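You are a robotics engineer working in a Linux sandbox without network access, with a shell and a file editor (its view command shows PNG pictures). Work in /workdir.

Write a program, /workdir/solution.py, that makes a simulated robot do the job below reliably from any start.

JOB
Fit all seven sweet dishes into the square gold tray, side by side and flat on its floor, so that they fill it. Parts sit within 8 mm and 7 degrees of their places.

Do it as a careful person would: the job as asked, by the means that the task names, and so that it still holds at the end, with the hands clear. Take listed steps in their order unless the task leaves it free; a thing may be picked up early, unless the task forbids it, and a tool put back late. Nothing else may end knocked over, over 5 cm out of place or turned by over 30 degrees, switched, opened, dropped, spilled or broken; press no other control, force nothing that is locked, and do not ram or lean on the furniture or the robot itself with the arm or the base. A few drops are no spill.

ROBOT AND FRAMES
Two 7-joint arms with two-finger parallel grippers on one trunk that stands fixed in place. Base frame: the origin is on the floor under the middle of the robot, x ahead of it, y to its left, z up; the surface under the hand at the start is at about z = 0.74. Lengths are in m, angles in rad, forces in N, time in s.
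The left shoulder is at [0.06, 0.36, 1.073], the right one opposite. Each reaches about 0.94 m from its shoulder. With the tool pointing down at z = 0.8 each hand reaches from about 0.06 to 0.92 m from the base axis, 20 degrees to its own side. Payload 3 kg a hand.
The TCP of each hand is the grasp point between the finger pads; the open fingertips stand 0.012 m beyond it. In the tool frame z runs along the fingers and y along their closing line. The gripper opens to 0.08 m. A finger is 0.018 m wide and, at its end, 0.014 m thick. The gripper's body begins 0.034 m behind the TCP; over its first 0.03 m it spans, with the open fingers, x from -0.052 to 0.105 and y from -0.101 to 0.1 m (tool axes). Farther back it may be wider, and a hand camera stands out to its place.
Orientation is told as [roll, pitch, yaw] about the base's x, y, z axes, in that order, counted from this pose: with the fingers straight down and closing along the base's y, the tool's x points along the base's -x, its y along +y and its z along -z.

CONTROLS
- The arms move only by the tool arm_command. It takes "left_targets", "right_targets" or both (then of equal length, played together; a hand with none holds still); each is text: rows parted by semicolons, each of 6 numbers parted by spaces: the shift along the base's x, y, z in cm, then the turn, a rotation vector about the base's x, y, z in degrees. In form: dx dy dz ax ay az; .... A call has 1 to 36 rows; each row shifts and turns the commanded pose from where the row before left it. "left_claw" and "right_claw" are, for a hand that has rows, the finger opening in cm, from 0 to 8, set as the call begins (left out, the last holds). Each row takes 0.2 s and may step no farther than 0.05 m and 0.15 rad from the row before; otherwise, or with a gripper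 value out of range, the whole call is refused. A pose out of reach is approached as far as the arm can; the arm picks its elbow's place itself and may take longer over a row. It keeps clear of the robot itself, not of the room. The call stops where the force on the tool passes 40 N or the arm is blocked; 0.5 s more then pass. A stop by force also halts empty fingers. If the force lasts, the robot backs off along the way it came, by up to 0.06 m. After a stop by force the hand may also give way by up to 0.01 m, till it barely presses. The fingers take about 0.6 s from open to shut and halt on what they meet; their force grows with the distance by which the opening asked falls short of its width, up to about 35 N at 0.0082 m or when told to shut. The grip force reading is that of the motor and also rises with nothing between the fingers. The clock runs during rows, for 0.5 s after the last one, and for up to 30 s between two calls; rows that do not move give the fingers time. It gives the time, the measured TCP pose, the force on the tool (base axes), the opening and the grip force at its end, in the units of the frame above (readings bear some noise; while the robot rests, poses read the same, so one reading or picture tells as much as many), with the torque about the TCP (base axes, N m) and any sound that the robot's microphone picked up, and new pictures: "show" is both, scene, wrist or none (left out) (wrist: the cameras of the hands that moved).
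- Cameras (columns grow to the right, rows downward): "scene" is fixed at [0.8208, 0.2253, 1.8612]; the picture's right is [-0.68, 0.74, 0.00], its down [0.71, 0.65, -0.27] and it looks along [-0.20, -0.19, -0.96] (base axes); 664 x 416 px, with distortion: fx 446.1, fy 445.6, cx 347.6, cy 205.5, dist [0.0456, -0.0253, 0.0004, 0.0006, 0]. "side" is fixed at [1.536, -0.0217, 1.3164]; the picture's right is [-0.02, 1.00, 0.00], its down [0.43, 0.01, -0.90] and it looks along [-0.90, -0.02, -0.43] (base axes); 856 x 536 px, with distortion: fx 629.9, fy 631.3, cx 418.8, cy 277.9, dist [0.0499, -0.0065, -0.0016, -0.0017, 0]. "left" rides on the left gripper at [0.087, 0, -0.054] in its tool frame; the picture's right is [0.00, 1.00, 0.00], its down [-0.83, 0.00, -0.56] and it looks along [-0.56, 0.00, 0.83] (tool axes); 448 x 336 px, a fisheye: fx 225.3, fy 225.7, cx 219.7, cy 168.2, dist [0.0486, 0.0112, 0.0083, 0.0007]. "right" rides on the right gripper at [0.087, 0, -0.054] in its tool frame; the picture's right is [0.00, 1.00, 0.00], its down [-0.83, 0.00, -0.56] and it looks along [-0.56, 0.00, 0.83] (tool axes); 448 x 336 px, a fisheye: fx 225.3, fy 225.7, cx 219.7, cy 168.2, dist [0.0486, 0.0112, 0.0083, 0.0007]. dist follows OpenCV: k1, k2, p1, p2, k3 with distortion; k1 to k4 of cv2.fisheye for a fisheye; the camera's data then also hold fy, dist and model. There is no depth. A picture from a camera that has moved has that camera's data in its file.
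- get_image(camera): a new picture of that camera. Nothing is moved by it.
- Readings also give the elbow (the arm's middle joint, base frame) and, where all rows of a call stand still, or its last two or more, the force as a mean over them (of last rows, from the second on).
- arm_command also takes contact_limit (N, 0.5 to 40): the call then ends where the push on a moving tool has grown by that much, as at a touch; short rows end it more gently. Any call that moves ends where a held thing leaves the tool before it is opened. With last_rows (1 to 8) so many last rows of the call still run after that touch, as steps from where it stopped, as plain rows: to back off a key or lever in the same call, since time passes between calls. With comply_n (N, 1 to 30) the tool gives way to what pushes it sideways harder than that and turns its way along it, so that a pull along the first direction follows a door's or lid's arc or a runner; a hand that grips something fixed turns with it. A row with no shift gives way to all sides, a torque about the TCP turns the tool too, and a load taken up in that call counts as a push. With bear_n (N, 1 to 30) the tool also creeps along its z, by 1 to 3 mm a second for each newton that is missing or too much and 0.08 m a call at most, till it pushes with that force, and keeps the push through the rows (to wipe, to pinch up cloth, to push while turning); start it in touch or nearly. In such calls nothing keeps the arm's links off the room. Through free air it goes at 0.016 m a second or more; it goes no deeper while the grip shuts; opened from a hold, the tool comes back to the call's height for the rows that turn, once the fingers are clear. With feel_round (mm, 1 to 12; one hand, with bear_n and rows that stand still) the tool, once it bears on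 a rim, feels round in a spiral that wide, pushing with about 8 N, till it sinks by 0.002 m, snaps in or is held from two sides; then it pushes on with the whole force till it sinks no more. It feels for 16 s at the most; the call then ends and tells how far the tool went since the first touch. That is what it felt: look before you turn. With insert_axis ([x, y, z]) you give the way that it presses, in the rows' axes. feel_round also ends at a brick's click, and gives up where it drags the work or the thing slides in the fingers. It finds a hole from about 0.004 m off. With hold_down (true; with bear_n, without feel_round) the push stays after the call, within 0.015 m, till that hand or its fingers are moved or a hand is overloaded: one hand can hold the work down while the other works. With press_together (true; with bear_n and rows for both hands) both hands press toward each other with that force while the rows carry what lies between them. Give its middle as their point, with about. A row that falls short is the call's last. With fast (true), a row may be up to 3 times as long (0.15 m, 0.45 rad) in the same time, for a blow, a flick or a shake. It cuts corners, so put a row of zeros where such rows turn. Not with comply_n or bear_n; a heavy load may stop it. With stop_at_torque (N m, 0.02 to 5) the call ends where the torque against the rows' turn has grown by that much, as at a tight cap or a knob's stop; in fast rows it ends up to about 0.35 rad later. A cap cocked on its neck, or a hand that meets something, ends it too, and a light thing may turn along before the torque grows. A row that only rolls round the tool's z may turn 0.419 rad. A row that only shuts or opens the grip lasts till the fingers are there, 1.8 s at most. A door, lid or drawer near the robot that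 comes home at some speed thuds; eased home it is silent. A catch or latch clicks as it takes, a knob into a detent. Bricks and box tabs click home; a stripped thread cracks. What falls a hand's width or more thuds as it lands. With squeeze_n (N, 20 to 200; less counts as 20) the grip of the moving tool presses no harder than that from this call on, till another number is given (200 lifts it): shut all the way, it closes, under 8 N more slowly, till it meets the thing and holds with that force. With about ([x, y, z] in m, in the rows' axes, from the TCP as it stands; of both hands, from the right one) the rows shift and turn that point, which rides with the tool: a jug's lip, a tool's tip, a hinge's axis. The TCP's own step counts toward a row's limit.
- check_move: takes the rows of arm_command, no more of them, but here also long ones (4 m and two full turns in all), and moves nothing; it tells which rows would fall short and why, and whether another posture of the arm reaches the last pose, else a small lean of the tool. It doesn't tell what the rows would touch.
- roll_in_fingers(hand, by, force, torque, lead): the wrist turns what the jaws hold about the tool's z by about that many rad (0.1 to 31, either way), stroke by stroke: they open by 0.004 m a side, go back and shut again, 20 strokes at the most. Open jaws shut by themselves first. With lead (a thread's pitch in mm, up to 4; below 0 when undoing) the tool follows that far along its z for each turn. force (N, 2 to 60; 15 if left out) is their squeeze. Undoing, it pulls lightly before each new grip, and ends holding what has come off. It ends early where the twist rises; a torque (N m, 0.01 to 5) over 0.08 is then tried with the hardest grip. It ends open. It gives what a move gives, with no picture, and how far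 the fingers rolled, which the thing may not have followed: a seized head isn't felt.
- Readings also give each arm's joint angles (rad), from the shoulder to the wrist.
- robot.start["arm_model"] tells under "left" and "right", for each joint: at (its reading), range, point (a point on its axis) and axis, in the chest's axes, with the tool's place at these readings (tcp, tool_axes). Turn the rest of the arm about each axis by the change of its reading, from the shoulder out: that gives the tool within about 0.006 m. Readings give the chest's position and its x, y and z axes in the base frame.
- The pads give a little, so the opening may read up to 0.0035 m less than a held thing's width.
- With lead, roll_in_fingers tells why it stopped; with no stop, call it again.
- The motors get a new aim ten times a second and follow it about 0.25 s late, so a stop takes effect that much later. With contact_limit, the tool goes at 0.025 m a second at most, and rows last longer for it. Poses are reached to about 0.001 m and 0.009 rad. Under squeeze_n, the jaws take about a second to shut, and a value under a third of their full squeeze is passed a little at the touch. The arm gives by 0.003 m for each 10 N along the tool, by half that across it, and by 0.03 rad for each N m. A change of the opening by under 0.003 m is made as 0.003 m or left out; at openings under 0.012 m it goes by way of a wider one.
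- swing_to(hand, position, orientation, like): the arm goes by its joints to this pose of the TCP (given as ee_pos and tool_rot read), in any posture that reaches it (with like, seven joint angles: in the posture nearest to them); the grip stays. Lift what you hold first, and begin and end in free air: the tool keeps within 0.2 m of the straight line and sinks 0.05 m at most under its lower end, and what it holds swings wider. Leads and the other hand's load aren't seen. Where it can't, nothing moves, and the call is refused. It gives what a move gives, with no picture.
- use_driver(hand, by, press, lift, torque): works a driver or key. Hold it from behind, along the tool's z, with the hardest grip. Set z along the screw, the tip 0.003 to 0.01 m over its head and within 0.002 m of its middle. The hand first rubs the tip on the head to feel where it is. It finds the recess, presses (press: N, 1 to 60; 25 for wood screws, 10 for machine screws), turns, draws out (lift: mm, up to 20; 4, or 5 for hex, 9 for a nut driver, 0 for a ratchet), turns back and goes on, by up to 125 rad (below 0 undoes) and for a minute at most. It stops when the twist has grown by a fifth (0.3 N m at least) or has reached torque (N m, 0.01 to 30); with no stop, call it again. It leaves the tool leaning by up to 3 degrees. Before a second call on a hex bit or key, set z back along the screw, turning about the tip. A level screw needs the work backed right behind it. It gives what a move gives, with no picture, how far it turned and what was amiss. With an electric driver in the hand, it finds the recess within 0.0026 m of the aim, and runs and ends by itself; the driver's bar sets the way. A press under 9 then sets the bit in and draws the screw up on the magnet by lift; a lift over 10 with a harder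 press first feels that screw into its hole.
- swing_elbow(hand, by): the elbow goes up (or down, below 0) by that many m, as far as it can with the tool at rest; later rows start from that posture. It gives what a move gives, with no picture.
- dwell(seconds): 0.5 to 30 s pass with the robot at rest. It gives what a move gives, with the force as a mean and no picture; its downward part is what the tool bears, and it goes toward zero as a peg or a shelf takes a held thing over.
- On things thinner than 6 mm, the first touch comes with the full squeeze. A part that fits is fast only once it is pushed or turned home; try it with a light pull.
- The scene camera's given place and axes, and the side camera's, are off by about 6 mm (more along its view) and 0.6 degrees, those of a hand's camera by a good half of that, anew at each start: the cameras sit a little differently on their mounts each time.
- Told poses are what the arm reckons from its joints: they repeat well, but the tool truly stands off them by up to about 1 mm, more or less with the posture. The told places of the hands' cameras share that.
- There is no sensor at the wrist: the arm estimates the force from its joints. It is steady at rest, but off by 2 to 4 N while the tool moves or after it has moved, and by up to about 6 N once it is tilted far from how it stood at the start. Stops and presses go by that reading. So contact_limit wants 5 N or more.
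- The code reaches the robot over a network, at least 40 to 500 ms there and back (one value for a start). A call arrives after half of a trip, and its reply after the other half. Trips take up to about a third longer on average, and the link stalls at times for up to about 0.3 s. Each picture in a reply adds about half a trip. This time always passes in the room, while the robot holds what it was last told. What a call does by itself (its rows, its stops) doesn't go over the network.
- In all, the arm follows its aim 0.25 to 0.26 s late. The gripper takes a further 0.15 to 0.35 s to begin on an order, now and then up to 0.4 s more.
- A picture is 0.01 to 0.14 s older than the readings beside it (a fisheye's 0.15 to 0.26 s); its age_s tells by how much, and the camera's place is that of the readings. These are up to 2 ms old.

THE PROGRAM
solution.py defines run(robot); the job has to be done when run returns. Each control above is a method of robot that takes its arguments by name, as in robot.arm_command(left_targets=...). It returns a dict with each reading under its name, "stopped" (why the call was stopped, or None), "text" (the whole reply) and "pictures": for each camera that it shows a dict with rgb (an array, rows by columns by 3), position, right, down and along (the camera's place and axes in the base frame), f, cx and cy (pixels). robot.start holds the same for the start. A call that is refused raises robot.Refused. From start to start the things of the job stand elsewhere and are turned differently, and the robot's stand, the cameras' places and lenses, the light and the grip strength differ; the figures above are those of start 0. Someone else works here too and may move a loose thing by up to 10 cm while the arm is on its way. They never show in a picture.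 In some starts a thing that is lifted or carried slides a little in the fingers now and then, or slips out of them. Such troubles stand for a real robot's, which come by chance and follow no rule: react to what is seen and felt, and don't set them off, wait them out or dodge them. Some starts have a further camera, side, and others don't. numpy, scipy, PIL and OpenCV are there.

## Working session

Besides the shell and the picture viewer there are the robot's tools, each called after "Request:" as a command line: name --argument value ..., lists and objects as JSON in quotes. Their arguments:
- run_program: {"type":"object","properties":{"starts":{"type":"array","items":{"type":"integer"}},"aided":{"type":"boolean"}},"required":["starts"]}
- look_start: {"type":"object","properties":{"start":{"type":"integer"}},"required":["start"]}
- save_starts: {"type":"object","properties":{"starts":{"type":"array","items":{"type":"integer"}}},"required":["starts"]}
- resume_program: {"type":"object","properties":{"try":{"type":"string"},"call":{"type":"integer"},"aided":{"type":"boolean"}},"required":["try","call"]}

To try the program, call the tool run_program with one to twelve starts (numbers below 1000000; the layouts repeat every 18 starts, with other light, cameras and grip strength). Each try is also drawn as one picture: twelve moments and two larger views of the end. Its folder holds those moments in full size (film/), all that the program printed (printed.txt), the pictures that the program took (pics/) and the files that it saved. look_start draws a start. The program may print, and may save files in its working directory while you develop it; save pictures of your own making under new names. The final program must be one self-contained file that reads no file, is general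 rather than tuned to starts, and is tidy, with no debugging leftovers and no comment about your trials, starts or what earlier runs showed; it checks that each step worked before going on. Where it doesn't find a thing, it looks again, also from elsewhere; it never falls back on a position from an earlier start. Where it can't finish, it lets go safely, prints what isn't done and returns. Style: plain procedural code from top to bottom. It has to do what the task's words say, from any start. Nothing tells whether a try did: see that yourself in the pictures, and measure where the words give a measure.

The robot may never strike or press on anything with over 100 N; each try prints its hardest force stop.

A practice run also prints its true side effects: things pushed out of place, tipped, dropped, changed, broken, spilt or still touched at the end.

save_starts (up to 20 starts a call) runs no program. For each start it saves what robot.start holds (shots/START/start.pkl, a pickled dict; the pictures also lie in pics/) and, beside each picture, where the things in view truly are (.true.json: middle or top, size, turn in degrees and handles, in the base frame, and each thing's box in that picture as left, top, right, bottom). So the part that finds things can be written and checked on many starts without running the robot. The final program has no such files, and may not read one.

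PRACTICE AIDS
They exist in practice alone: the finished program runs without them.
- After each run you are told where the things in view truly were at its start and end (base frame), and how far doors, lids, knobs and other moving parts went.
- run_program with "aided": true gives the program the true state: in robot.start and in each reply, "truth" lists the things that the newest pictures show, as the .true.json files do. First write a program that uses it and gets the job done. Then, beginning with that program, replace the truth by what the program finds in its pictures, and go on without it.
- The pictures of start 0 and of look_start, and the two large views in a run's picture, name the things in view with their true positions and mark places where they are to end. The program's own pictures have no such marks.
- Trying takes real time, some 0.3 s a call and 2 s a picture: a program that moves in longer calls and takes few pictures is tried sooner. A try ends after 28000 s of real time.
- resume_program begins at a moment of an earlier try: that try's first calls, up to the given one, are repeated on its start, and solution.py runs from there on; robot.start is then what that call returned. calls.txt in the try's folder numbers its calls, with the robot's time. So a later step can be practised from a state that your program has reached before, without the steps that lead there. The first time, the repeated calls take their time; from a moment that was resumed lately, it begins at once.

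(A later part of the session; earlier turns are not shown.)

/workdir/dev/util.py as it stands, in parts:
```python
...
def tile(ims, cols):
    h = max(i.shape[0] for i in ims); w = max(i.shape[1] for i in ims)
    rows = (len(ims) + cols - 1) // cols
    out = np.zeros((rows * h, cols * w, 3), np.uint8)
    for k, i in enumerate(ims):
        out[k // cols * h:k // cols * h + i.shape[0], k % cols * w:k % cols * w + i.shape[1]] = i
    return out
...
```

View /workdir/view/a.png

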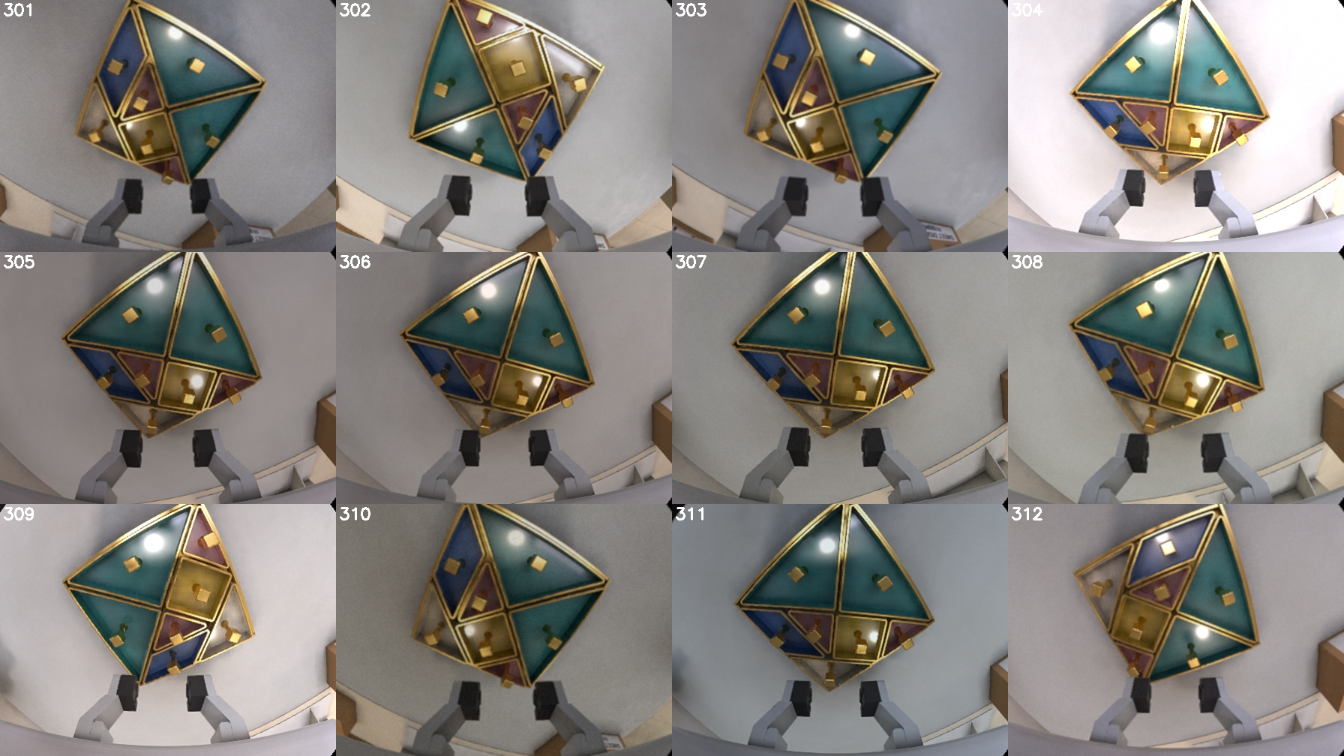

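Request:
run_program --starts '[313,314,315,316,317,318,319,320,321,322,323,324]'

```text
start 313: the program ran to its end; ended at 310 s after 197 calls; force stops 0; side effects: none; picture: runs/028_start313/film.png
truly, at the start (base frame, m): gold sweet tray middle [0.678, 0.056, 0.751], turned -101.0 degrees; large teal dish middle [0.643, 0.305, 0.767], turned 7.0 degrees; large teal dish middle [0.751, -0.174, 0.767], turned 177.0 degrees; cream dish middle [0.582, -0.359, 0.767], turned 74.0 degrees; slanted blue dish middle [0.811, -0.325, 0.767], turned -117.0 degrees; small pink dish middle [0.641, 0.452, 0.767], turned 35.0 degrees; square yellow dish middle [0.511, 0.53, 0.767], turned 69.0 degrees; small pink dish middle [0.366, 0.261, 0.767], turned 103.0 degrees
truly, at the end (base frame, m): gold sweet tray middle [0.678, 0.056, 0.751], turned -101.0 degrees; large teal dish middle [0.688, 0.112, 0.775], turned 169.0 degrees; large teal dish middle [0.621, 0.068, 0.775], turned -101.0 degrees; cream dish middle [0.743, -0.042, 0.775], turned -146.0 degrees; slanted blue dish middle [0.634, -0.021, 0.775], turned -11.0 degrees; small pink dish middle [0.771, 0.095, 0.775], turned 79.0 degrees; square yellow dish middle [0.732, 0.046, 0.775], turned -56.0 degrees; small pink dish middle [0.672, 0.03, 0.775], turned -11.0 degrees
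Done: all seven dishes lie flat in the tray, side by side.

start 314: the program ran to its end; ended at 371 s after 198 calls; force stops 0; side effects: none; picture: runs/028_start314/film.png
truly, at the start (base frame, m): gold sweet tray middle [0.639, -0.004, 0.751], turned -85.0 degrees; large teal dish middle [0.617, 0.211, 0.767], turned -4.0 degrees; large teal dish middle [0.595, -0.21, 0.767], turned 175.0 degrees; cream dish middle [0.449, -0.423, 0.767], turned -119.0 degrees; slanted blue dish middle [0.806, -0.402, 0.767], turned -49.0 degrees; small pink dish middle [0.822, 0.182, 0.767], turned 91.0 degrees; square yellow dish middle [0.522, 0.474, 0.767], turned 123.0 degrees; small pink dish middle [0.442, 0.189, 0.767], turned 118.0 degrees
truly, at the end (base frame, m): gold sweet tray middle [0.639, -0.004, 0.751], turned -85.0 degrees; large teal dish middle [0.634, 0.053, 0.775], turned -175.0 degrees; large teal dish middle [0.581, -0.008, 0.775], turned -85.0 degrees; cream dish middle [0.728, -0.079, 0.775], turned -130.0 degrees; slanted blue dish middle [0.618, -0.091, 0.775], turned 5.0 degrees; small pink dish middle [0.64, -0.034, 0.775], turned 5.0 degrees; square yellow dish middle [0.693, 0.0, 0.775], turned 140.0 degrees; small pink dish middle [0.718, 0.059, 0.775], turned 95.0 degrees
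Done: all seven dishes lie flat in the tray, side by side.

start 315: the program ran to its end; ended at 369 s after 198 calls; force stops 0; side effects: none; picture: runs/028_start315/film.png
truly, at the start (base frame, m): gold sweet tray middle [0.536, 0.054, 0.751], turned 82.0 degrees; large teal dish middle [0.638, 0.305, 0.767], turned -2.0 degrees; large teal dish middle [0.504, -0.192, 0.767], turned -157.0 degrees; cream dish middle [0.569, -0.377, 0.767], turned 132.0 degrees; slanted blue dish middle [0.772, -0.401, 0.767], turned 178.0 degrees; small pink dish middle [0.747, 0.45, 0.767], turned -9.0 degrees; square yellow dish middle [0.612, 0.452, 0.767], turned 32.0 degrees; small pink dish middle [0.414, 0.466, 0.767], turned 47.0 degrees
truly, at the end (base frame, m): gold sweet tray middle [0.536, 0.055, 0.751], turned 82.0 degrees; large teal dish middle [0.543, 0.111, 0.775], turned 172.0 degrees; large teal dish middle [0.479, 0.063, 0.775], turned -98.0 degrees; cream dish middle [0.606, -0.039, 0.775], turned -143.0 degrees; slanted blue dish middle [0.496, -0.025, 0.775], turned -8.0 degrees; small pink dish middle [0.531, 0.025, 0.775], turned -8.0 degrees; square yellow dish middle [0.59, 0.047, 0.775], turned 37.0 degrees; small pink dish middle [0.628, 0.099, 0.775], turned 82.0 degrees
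Done: all seven dishes lie flat in the tray, side by side.

start 316: the program ran to its end; ended at 337 s after 210 calls; force stops 0; side effects: none; picture: runs/028_start316/film.png
truly, at the start (base frame, m): gold sweet tray middle [0.591, -0.061, 0.751], turned -176.0 degrees; large teal dish middle [0.573, 0.146, 0.767], turned -6.0 degrees; large teal dish middle [0.547, -0.289, 0.767], turned 173.0 degrees; cream dish middle [0.446, -0.464, 0.767], turned -165.0 degrees; slanted blue dish middle [0.717, -0.482, 0.767], turned -121.0 degrees; small pink dish middle [0.716, 0.221, 0.767], turned 87.0 degrees; square yellow dish middle [0.677, 0.431, 0.767], turned 145.0 degrees; small pink dish middle [0.554, 0.305, 0.767], turned -41.0 degrees; sweet set carton middle [0.9, 0.37, 0.79], turned -87.0 degrees
truly, at the end (base frame, m): gold sweet tray middle [0.591, -0.061, 0.751], turned -176.0 degrees; large teal dish middle [0.587, -0.003, 0.775], turned -176.0 degrees; large teal dish middle [0.535, -0.063, 0.775], turned -85.0 degrees; cream dish middle [0.68, -0.137, 0.775], turned -131.0 degrees; slanted blue dish middle [0.569, -0.146, 0.775], turned -176.0 degrees; small pink dish middle [0.672, 0.001, 0.775], turned 94.0 degrees; square yellow dish middle [0.646, -0.057, 0.775], turned 49.0 degrees; small pink dish middle [0.593, -0.089, 0.775], turned 4.0 degrees
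The square dish is no longer seen where it was.
Done: all seven dishes lie flat in the tray, side by side.

start 317: the program ran to its end; ended at 319 s after 210 calls; force stops 0; side effects: none; picture: runs/028_start317/film.png
truly, at the start (base frame, m): gold sweet tray middle [0.653, -0.014, 0.751], turned -85.0 degrees; large teal dish middle [0.627, 0.206, 0.767], turned 9.0 degrees; large teal dish middle [0.704, -0.232, 0.767], turned 5.0 degrees; cream dish middle [0.513, -0.398, 0.767], turned 168.0 degrees; slanted blue dish middle [0.716, -0.404, 0.767], turned 40.0 degrees; small pink dish middle [0.855, 0.199, 0.767], turned 76.0 degrees; square yellow dish middle [0.745, 0.429, 0.767], turned 151.0 degrees; small pink dish middle [0.601, 0.343, 0.767], turned 8.0 degrees
truly, at the end (base frame, m): gold sweet tray middle [0.653, -0.014, 0.751], turned -85.0 degrees; large teal dish middle [0.65, 0.043, 0.775], turned -176.0 degrees; large teal dish middle [0.596, -0.017, 0.775], turned -86.0 degrees; cream dish middle [0.742, -0.091, 0.775], turned -131.0 degrees; slanted blue dish middle [0.632, -0.1, 0.775], turned 4.0 degrees; small pink dish middle [0.653, -0.044, 0.775], turned 4.0 degrees; square yellow dish middle [0.707, -0.011, 0.775], turned 49.0 degrees; small pink dish middle [0.734, 0.046, 0.775], turned 95.0 degrees
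The large dish is no longer seen where it was.
Done: all seven dishes lie flat in the tray, side by side.

start 318: the program ran to its end; ended at 384 s after 197 calls; force stops 0; side effects: none; picture: runs/028_start318/film.png
truly, at the start (base frame, m): gold sweet tray middle [0.639, 0.046, 0.751], turned -174.0 degrees; large teal dish middle [0.656, 0.256, 0.767], turned 2.0 degrees; large teal dish middle [0.641, -0.174, 0.767], turned -2.0 degrees; cream dish middle [0.59, -0.362, 0.767], turned 73.0 degrees; slanted blue dish middle [0.874, -0.168, 0.767], turned -131.0 degrees; small pink dish middle [0.799, 0.372, 0.767], turned 102.0 degrees; square yellow dish middle [0.537, 0.52, 0.767], turned -41.0 degrees; small pink dish middle [0.544, 0.361, 0.767], turned -3.0 degrees
truly, at the end (base frame, m): gold sweet tray middle [0.639, 0.046, 0.751], turned -174.0 degrees; large teal dish middle [0.635, 0.104, 0.775], turned -174.0 degrees; large teal dish middle [0.697, 0.05, 0.775], turned 96.0 degrees; cream dish middle [0.566, -0.046, 0.775], turned 141.0 degrees; slanted blue dish middle [0.554, 0.066, 0.775], turned 96.0 degrees; small pink dish middle [0.702, -0.032, 0.775], turned 6.0 degrees; square yellow dish middle [0.644, -0.009, 0.775], turned -129.0 degrees; small pink dish middle [0.611, 0.046, 0.775], turned -84.0 degrees
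Done: all seven dishes lie flat in the tray, side by side.

start 319: the program ran to its end; ended at 305 s after 199 calls; force stops 0; side effects: none; picture: runs/028_start319/film.png
truly, at the start (base frame, m): gold sweet tray middle [0.666, -0.023, 0.751], turned -90.0 degrees; large teal dish middle [0.52, 0.18, 0.767], turned -9.0 degrees; large teal dish middle [0.541, -0.281, 0.767], turned 172.0 degrees; cream dish middle [0.637, -0.45, 0.767], turned -139.0 degrees; slanted blue dish middle [0.843, -0.246, 0.767], turned -100.0 degrees; small pink dish middle [0.75, 0.239, 0.767], turned 74.0 degrees; square yellow dish middle [0.69, 0.416, 0.767], turned -92.0 degrees; small pink dish middle [0.52, 0.352, 0.767], turned 114.0 degrees
truly, at the end (base frame, m): gold sweet tray middle [0.666, -0.023, 0.751], turned -90.0 degrees; large teal dish middle [0.666, 0.034, 0.775], turned 180.0 degrees; large teal dish middle [0.609, -0.022, 0.775], turned -90.0 degrees; cream dish middle [0.749, -0.106, 0.775], turned -135.0 degrees; slanted blue dish middle [0.639, -0.107, 0.775], turned 0.0 degrees; small pink dish middle [0.666, -0.051, 0.775], turned 0.0 degrees; square yellow dish middle [0.722, -0.023, 0.775], turned 135.0 degrees; small pink dish middle [0.752, 0.033, 0.775], turned 90.0 degrees
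Done: all seven dishes lie flat in the tray, side by side.

start 320: the program ran to its end; ended at 335 s after 199 calls; force stops 0; side effects: none; picture: runs/028_start320/film.png
truly, at the start (base frame, m): gold sweet tray middle [0.658, -0.002, 0.751], turned -83.0 degrees; large teal dish middle [0.667, 0.227, 0.767], turned 0.0 degrees; large teal dish middle [0.673, -0.21, 0.767], turned 179.0 degrees; cream dish middle [0.359, -0.281, 0.767], turned 113.0 degrees; slanted blue dish middle [0.802, -0.366, 0.767], turned -150.0 degrees; small pink dish middle [0.756, 0.35, 0.767], turned 52.0 degrees; square yellow dish middle [0.507, 0.423, 0.767], turned 167.0 degrees; small pink dish middle [0.447, 0.159, 0.767], turned -37.0 degrees
truly, at the end (base frame, m): gold sweet tray middle [0.658, -0.002, 0.751], turned -83.0 degrees; large teal dish middle [0.65, 0.055, 0.775], turned -173.0 degrees; large teal dish middle [0.601, -0.009, 0.775], turned -83.0 degrees; cream dish middle [0.751, -0.074, 0.775], turned -128.0 degrees; slanted blue dish middle [0.641, -0.088, 0.775], turned -172.0 degrees; small pink dish middle [0.735, 0.065, 0.775], turned 97.0 degrees; square yellow dish middle [0.713, 0.006, 0.775], turned 52.0 degrees; small pink dish middle [0.662, -0.029, 0.775], turned 7.0 degrees
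Done: all seven dishes lie flat in the tray, side by side.

start 321: the program ran to its end; ended at 393 s after 213 calls; force stops 0; side effects: none; picture: runs/028_start321/film.png
truly, at the start (base frame, m): gold sweet tray middle [0.653, -0.002, 0.751], turned 94.0 degrees; large teal dish middle [0.684, 0.221, 0.767], turned 16.0 degrees; large teal dish middle [0.644, -0.203, 0.767], turned 178.0 degrees; cream dish middle [0.408, -0.33, 0.767], turned 87.0 degrees; slanted blue dish middle [0.687, -0.376, 0.767], turned 71.0 degrees; small pink dish middle [0.618, 0.399, 0.767], turned -13.0 degrees; square yellow dish middle [0.47, 0.457, 0.767], turned -175.0 degrees; small pink dish middle [0.328, 0.291, 0.767], turned -149.0 degrees; sweet set carton middle [0.9, 0.42, 0.79], turned -87.0 degrees
truly, at the end (base frame, m): gold sweet tray middle [0.653, -0.002, 0.751], turned 94.0 degrees; large teal dish middle [0.649, 0.055, 0.775], turned -176.0 degrees; large teal dish middle [0.595, -0.004, 0.775], turned -86.0 degrees; cream dish middle [0.741, -0.079, 0.775], turned -131.0 degrees; slanted blue dish middle [0.629, -0.087, 0.775], turned -177.0 degrees; small pink dish middle [0.654, -0.03, 0.775], turned 4.0 degrees; square yellow dish middle [0.707, 0.003, 0.775], turned 49.0 degrees; small pink dish middle [0.735, 0.06, 0.775], turned 94.0 degrees
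The small dish slipped out of the fingers.
Done: all seven dishes lie flat in the tray, side by side.

start 322: the program ran to its end; ended at 415 s after 227 calls; force stops 0; side effects: none; picture: runs/028_start322/film.png
truly, at the start (base frame, m): gold sweet tray middle [0.638, 0.044, 0.751], turned 99.0 degrees; large teal dish middle [0.623, 0.264, 0.767], turned 0.0 degrees; large teal dish middle [0.546, -0.205, 0.767], turned 154.0 degrees; cream dish middle [0.529, -0.434, 0.767], turned 178.0 degrees; slanted blue dish middle [0.769, -0.291, 0.767], turned -52.0 degrees; small pink dish middle [0.731, 0.438, 0.767], turned -125.0 degrees; square yellow dish middle [0.621, 0.479, 0.767], turned -170.0 degrees; small pink dish middle [0.372, 0.386, 0.767], turned -142.0 degrees
truly, at the end (base frame, m): gold sweet tray middle [0.638, 0.044, 0.751], turned 99.0 degrees; large teal dish middle [0.629, 0.1, 0.775], turned -171.0 degrees; large teal dish middle [0.58, 0.035, 0.775], turned -81.0 degrees; cream dish middle [0.731, -0.025, 0.775], turned -127.0 degrees; slanted blue dish middle [0.622, -0.043, 0.775], turned 9.0 degrees; small pink dish middle [0.714, 0.111, 0.775], turned 99.0 degrees; square yellow dish middle [0.692, 0.052, 0.775], turned 53.0 degrees; small pink dish middle [0.641, 0.014, 0.775], turned 9.0 degrees
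The large dish slipped out of the fingers.
The small dish slipped out of the fingers.
Done: all seven dishes lie flat in the tray, side by side.

start 323: the program ran to its end; ended at 304 s after 197 calls; force stops 0; side effects: none; picture: runs/028_start323/film.png
truly, at the start (base frame, m): gold sweet tray middle [0.633, 0.101, 0.751], turned -82.0 degrees; large teal dish middle [0.691, 0.307, 0.767], turned -2.0 degrees; large teal dish middle [0.596, -0.133, 0.767], turned 171.0 degrees; cream dish middle [0.631, -0.349, 0.767], turned 74.0 degrees; slanted blue dish middle [0.862, -0.148, 0.767], turned -7.0 degrees; small pink dish middle [0.798, 0.458, 0.767], turned -1.0 degrees; square yellow dish middle [0.625, 0.508, 0.767], turned 142.0 degrees; small pink dish middle [0.487, 0.443, 0.767], turned 130.0 degrees
truly, at the end (base frame, m): gold sweet tray middle [0.633, 0.101, 0.751], turned -82.0 degrees; large teal dish middle [0.625, 0.157, 0.775], turned -172.0 degrees; large teal dish middle [0.576, 0.093, 0.775], turned -82.0 degrees; cream dish middle [0.728, 0.03, 0.775], turned -127.0 degrees; slanted blue dish middle [0.618, 0.014, 0.775], turned 8.0 degrees; small pink dish middle [0.636, 0.072, 0.775], turned 8.0 degrees; square yellow dish middle [0.688, 0.109, 0.775], turned 53.0 degrees; small pink dish middle [0.709, 0.168, 0.775], turned 98.0 degrees
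Done: all seven dishes lie flat in the tray, side by side.

start 324: the program ran to its end; ended at 332 s after 198 calls; force stops 0; side effects: none; picture: runs/028_start324/film.png
truly, at the start (base frame, m): gold sweet tray middle [0.653, 0.024, 0.751], turned -90.0 degrees; large teal dish middle [0.667, 0.222, 0.767], turned 2.0 degrees; large teal dish middle [0.64, -0.223, 0.767], turned 173.0 degrees; cream dish middle [0.571, -0.433, 0.767], turned -20.0 degrees; slanted blue dish middle [0.762, -0.448, 0.767], turned 92.0 degrees; small pink dish middle [0.829, 0.23, 0.767], turned 71.0 degrees; square yellow dish middle [0.692, 0.431, 0.767], turned -62.0 degrees; small pink dish middle [0.483, 0.234, 0.767], turned -177.0 degrees
truly, at the end (base frame, m): gold sweet tray middle [0.653, 0.024, 0.751], turned -90.0 degrees; large teal dish middle [0.652, 0.081, 0.775], turned 180.0 degrees; large teal dish middle [0.595, 0.025, 0.775], turned -90.0 degrees; cream dish middle [0.736, -0.06, 0.775], turned -135.0 degrees; slanted blue dish middle [0.626, -0.06, 0.775], turned -180.0 degrees; small pink dish middle [0.651, -0.004, 0.775], turned 1.0 degrees; square yellow dish middle [0.708, 0.024, 0.775], turned -45.0 degrees; small pink dish middle [0.738, 0.08, 0.775], turned 90.0 degrees
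Done: all seven dishes lie flat in the tray, side by side.
```

```bash
cd /workdir; cat > dev/ends_028.txt <<'EOF'
313 | .678 .056 -101 | .688 .112 169 .621 .068 -101 .743 -.042 -146 .634 -.021 -11 .771 .095 79 .732 .046 -56 .672 .03 -11
314 | .639 -.004 -85 | .634 .053 -175 .581 -.008 -85 .728 -.079 -130 .618 -.091 5 .64 -.034 5 .693 0 140 .718 .059 95
315 | .536 .055 82 | .543 .111 172 .479 .063 -98 .606 -.039 -143 .496 -.025 -8 .531 .025 -8 .59 .047 37 .628 .099 82
316 | .591 -.061 -176 | .587 -.003 -176 .535 -.063 -85 .68 -.137 -131 .569 -.146 -176 .672 .001 94 .646 -.057 49 .593 -.089 4
317 | .653 -.014 -85 | .65 .043 -176 .596 -.017 -86 .742 -.091 -131 .632 -.1 4 .653 -.044 4 .707 -.011 49 .734 .046 95
318 | .639 .046 -174 | .635 .104 -174 .697 .05 96 .566 -.046 141 .554 .066 96 .702 -.032 6 .644 -.009 -129 .611 .046 -84
319 | .666 -.023 -90 | .666 .034 180 .609 -.022 -90 .749 -.106 -135 .639 -.107 0 .666 -.051 0 .722 -.023 135 .752 .033 90
320 | .658 -.002 -83 | .65 .055 -173 .601 -.009 -83 .751 -.074 -128 .641 -.088 -172 .735 .065 97 .713 .006 52 .662 -.029 7
321 | .653 -.002 94 | .649 .055 -176 .595 -.004 -86 .741 -.079 -131 .629 -.087 -177 .654 -.03 4 .707 .003 49 .735 .06 94
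322 | .638 .044 99 | .629 .1 -171 .58 .035 -81 .731 -.025 -127 .622 -.043 9 .714 .111 99 .692 .052 53 .641 .014 9
323 | .633 .101 -82 | .625 .157 -172 .576 .093 -82 .728 .03 -127 .618 .014 8 .636 .072 8 .688 .109 53 .709 .168 98
324 | .653 .024 -90 | .652 .081 180 .595 .025 -90 .736 -.06 -135 .626 -.06 -180 .651 -.004 1 .708 .024 -45 .738 .08 90
EOF
python dev/measure.py < dev/ends_028.txt; cmp solution.py runs/028_start324/solution.py && echo same file; cat runs/02[78]_*/printed.txt | sort | uniq -c; python - <<'EOF'
import cv2,glob,numpy as np,sys
sys.path.insert(0,'/workdir/dev')
from util import tile
ims=[]
for s in range(313,325):
    f=sorted(glob.glob(f'/workdir/runs/028_start{s}/pics/*_left.png')+glob.glob(f'/workdir/runs/028_start{s}/pics/*_right.png'))[-2]
    im=cv2.imread(f); cv2.putText(im,str(s),(4,20),0,0.7,(255,255,255),2); ims.append(cv2.resize(im,(336,252)))
cv2.imwrite('/workdir/view/a.png',tile(ims,4))
EOF
```

```text
313 mm [1.2 2.3 2.2 1.8 1.1 0.5 2.1] deg [0. 0. 0. 0. 0. 0. 0.]
314 mm [1.1 2.3 0.9 2.5 2.1 1.1 1.1] deg [0. 0. 0. 0. 0. 0. 0.]
315 mm [0.9 1.5 1.8 2.5 2.  0.6 1.9] deg [0. 0. 0. 0. 0. 0. 0.]
316 mm [2.  1.9 1.8 0.8 1.9 0.2 0.5] deg [0. 1. 0. 0. 0. 0. 0.]
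317 mm [2.2 2.2 2.8 1.6 2.9 2.  3.3] deg [1. 1. 1. 1. 1. 1. 0.]
318 mm [2.9 2.9 2.2 1.3 0.7 0.8 3. ] deg [0. 0. 0. 0. 0. 0. 0.]
319 mm [0.9 1.3 1.8 1.6 0.6 1.  2.6] deg [0. 0. 0. 0. 0. 0. 0.]
320 mm [1.8 1.3 2.1 0.8 2.3 1.4 1.5] deg [0. 0. 0. 1. 0. 0. 0.]
321 mm [1.  2.8 1.4 2.5 1.1 1.5 2.8] deg [0. 0. 0. 1. 0. 0. 0.]
322 mm [0.6 2.6 1.2 2.1 2.1 0.7 2.3] deg [0. 0. 1. 0. 0. 1. 0.]
323 mm [0.5 1.5 3.1 1.7 1.2 0.6 1.2] deg [0. 0. 0. 0. 0. 0. 0.]
324 mm [1.3 2.1 2.6 1.6 2.1 0.  1.7] deg [0. 0. 0. 0. 1. 0. 0.]
max [3.25655243 1.        ] median [1.68651114 0.        ]
same file
     24 Done: all seven dishes lie flat in the tray, side by side.
      2 The large dish is no longer seen where it was.
      2 The large dish slipped out of the fingers.
      1 The medium dish is no longer seen where it was.
      1 The medium dish slipped out of the fingers.
      1 The slanted dish is no longer seen where it was.
      2 The small dish slipped out of the fingers.
      2 The square dish is no longer seen where it was.
      2 The square dish slipped out of the fingers.
```

View /workdir/view/a.png

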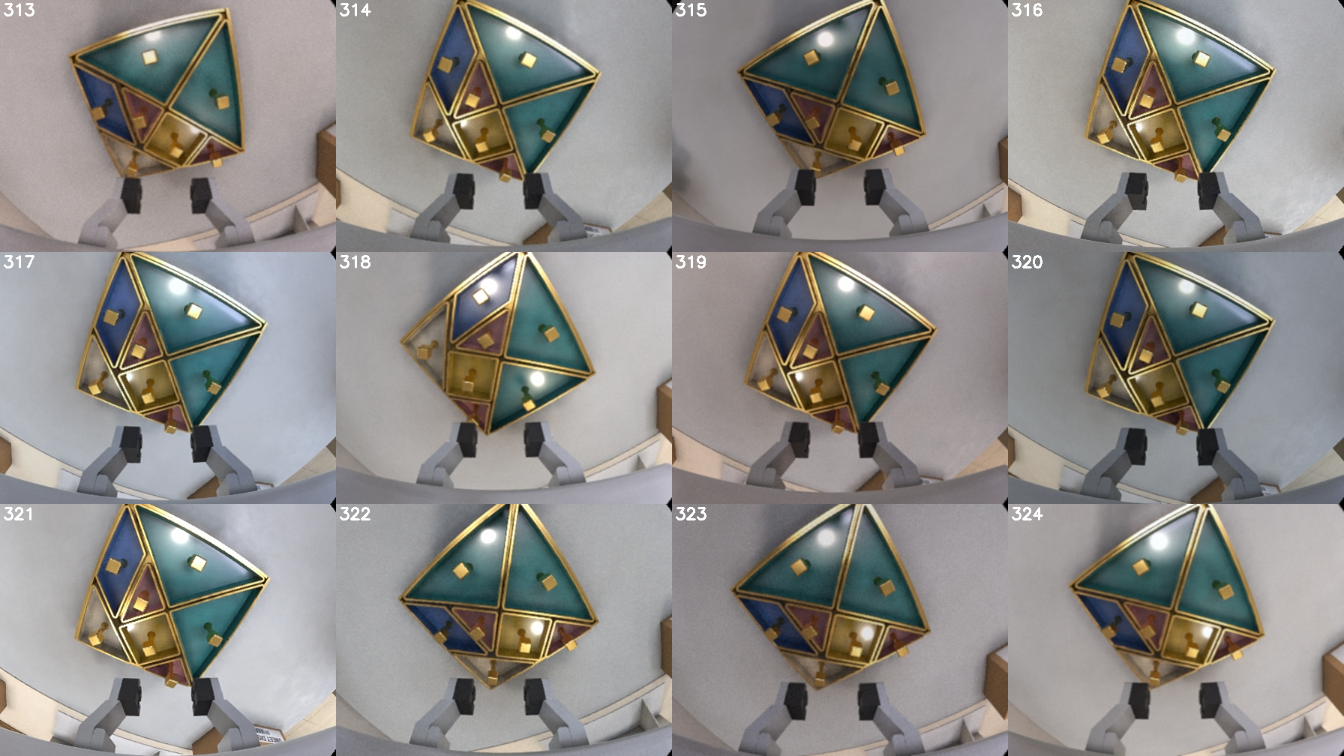

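View /workdir/runs/028_start322/film.png

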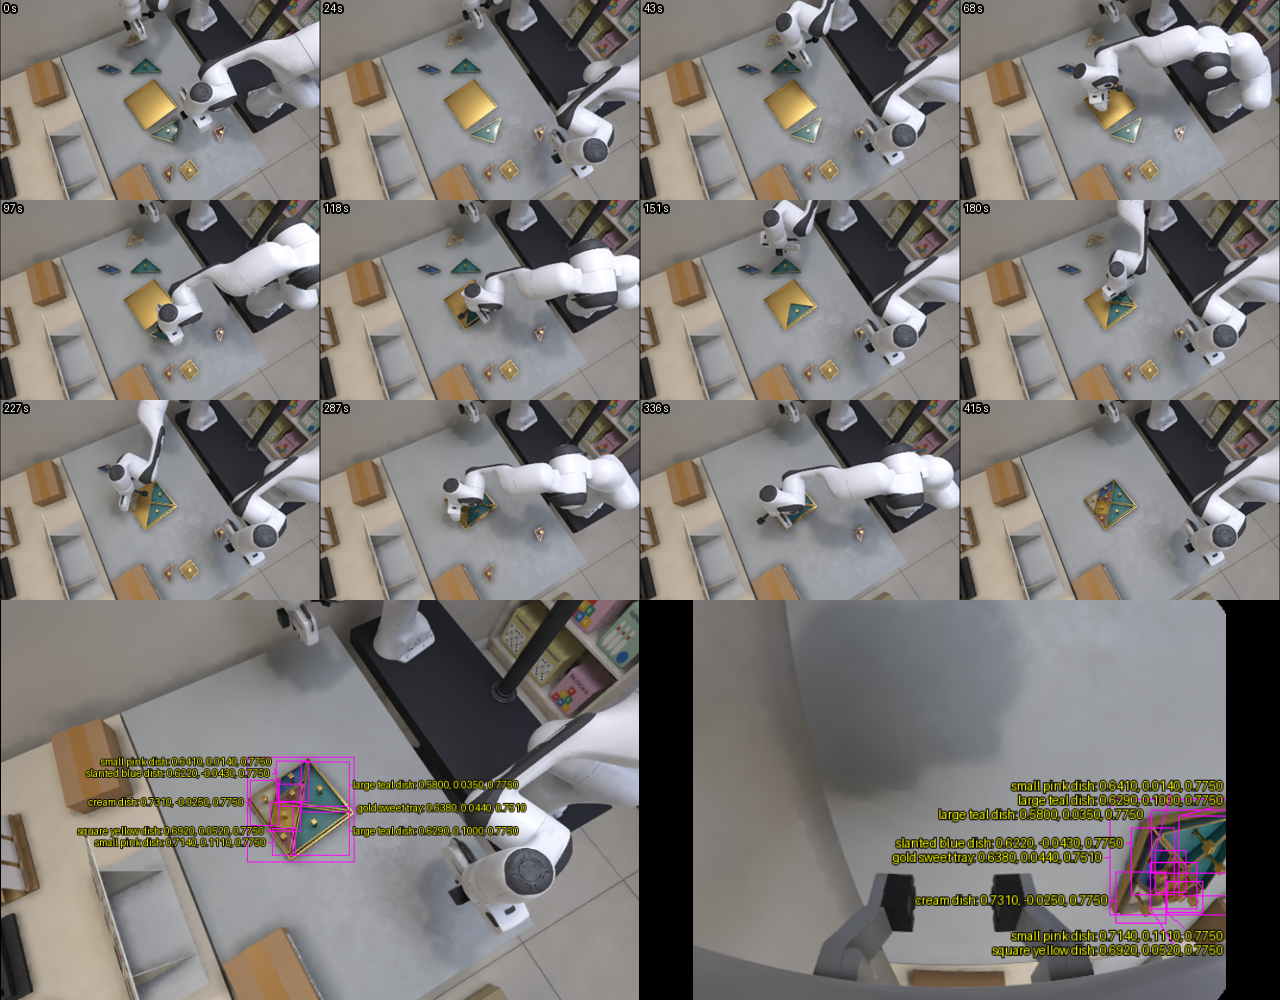

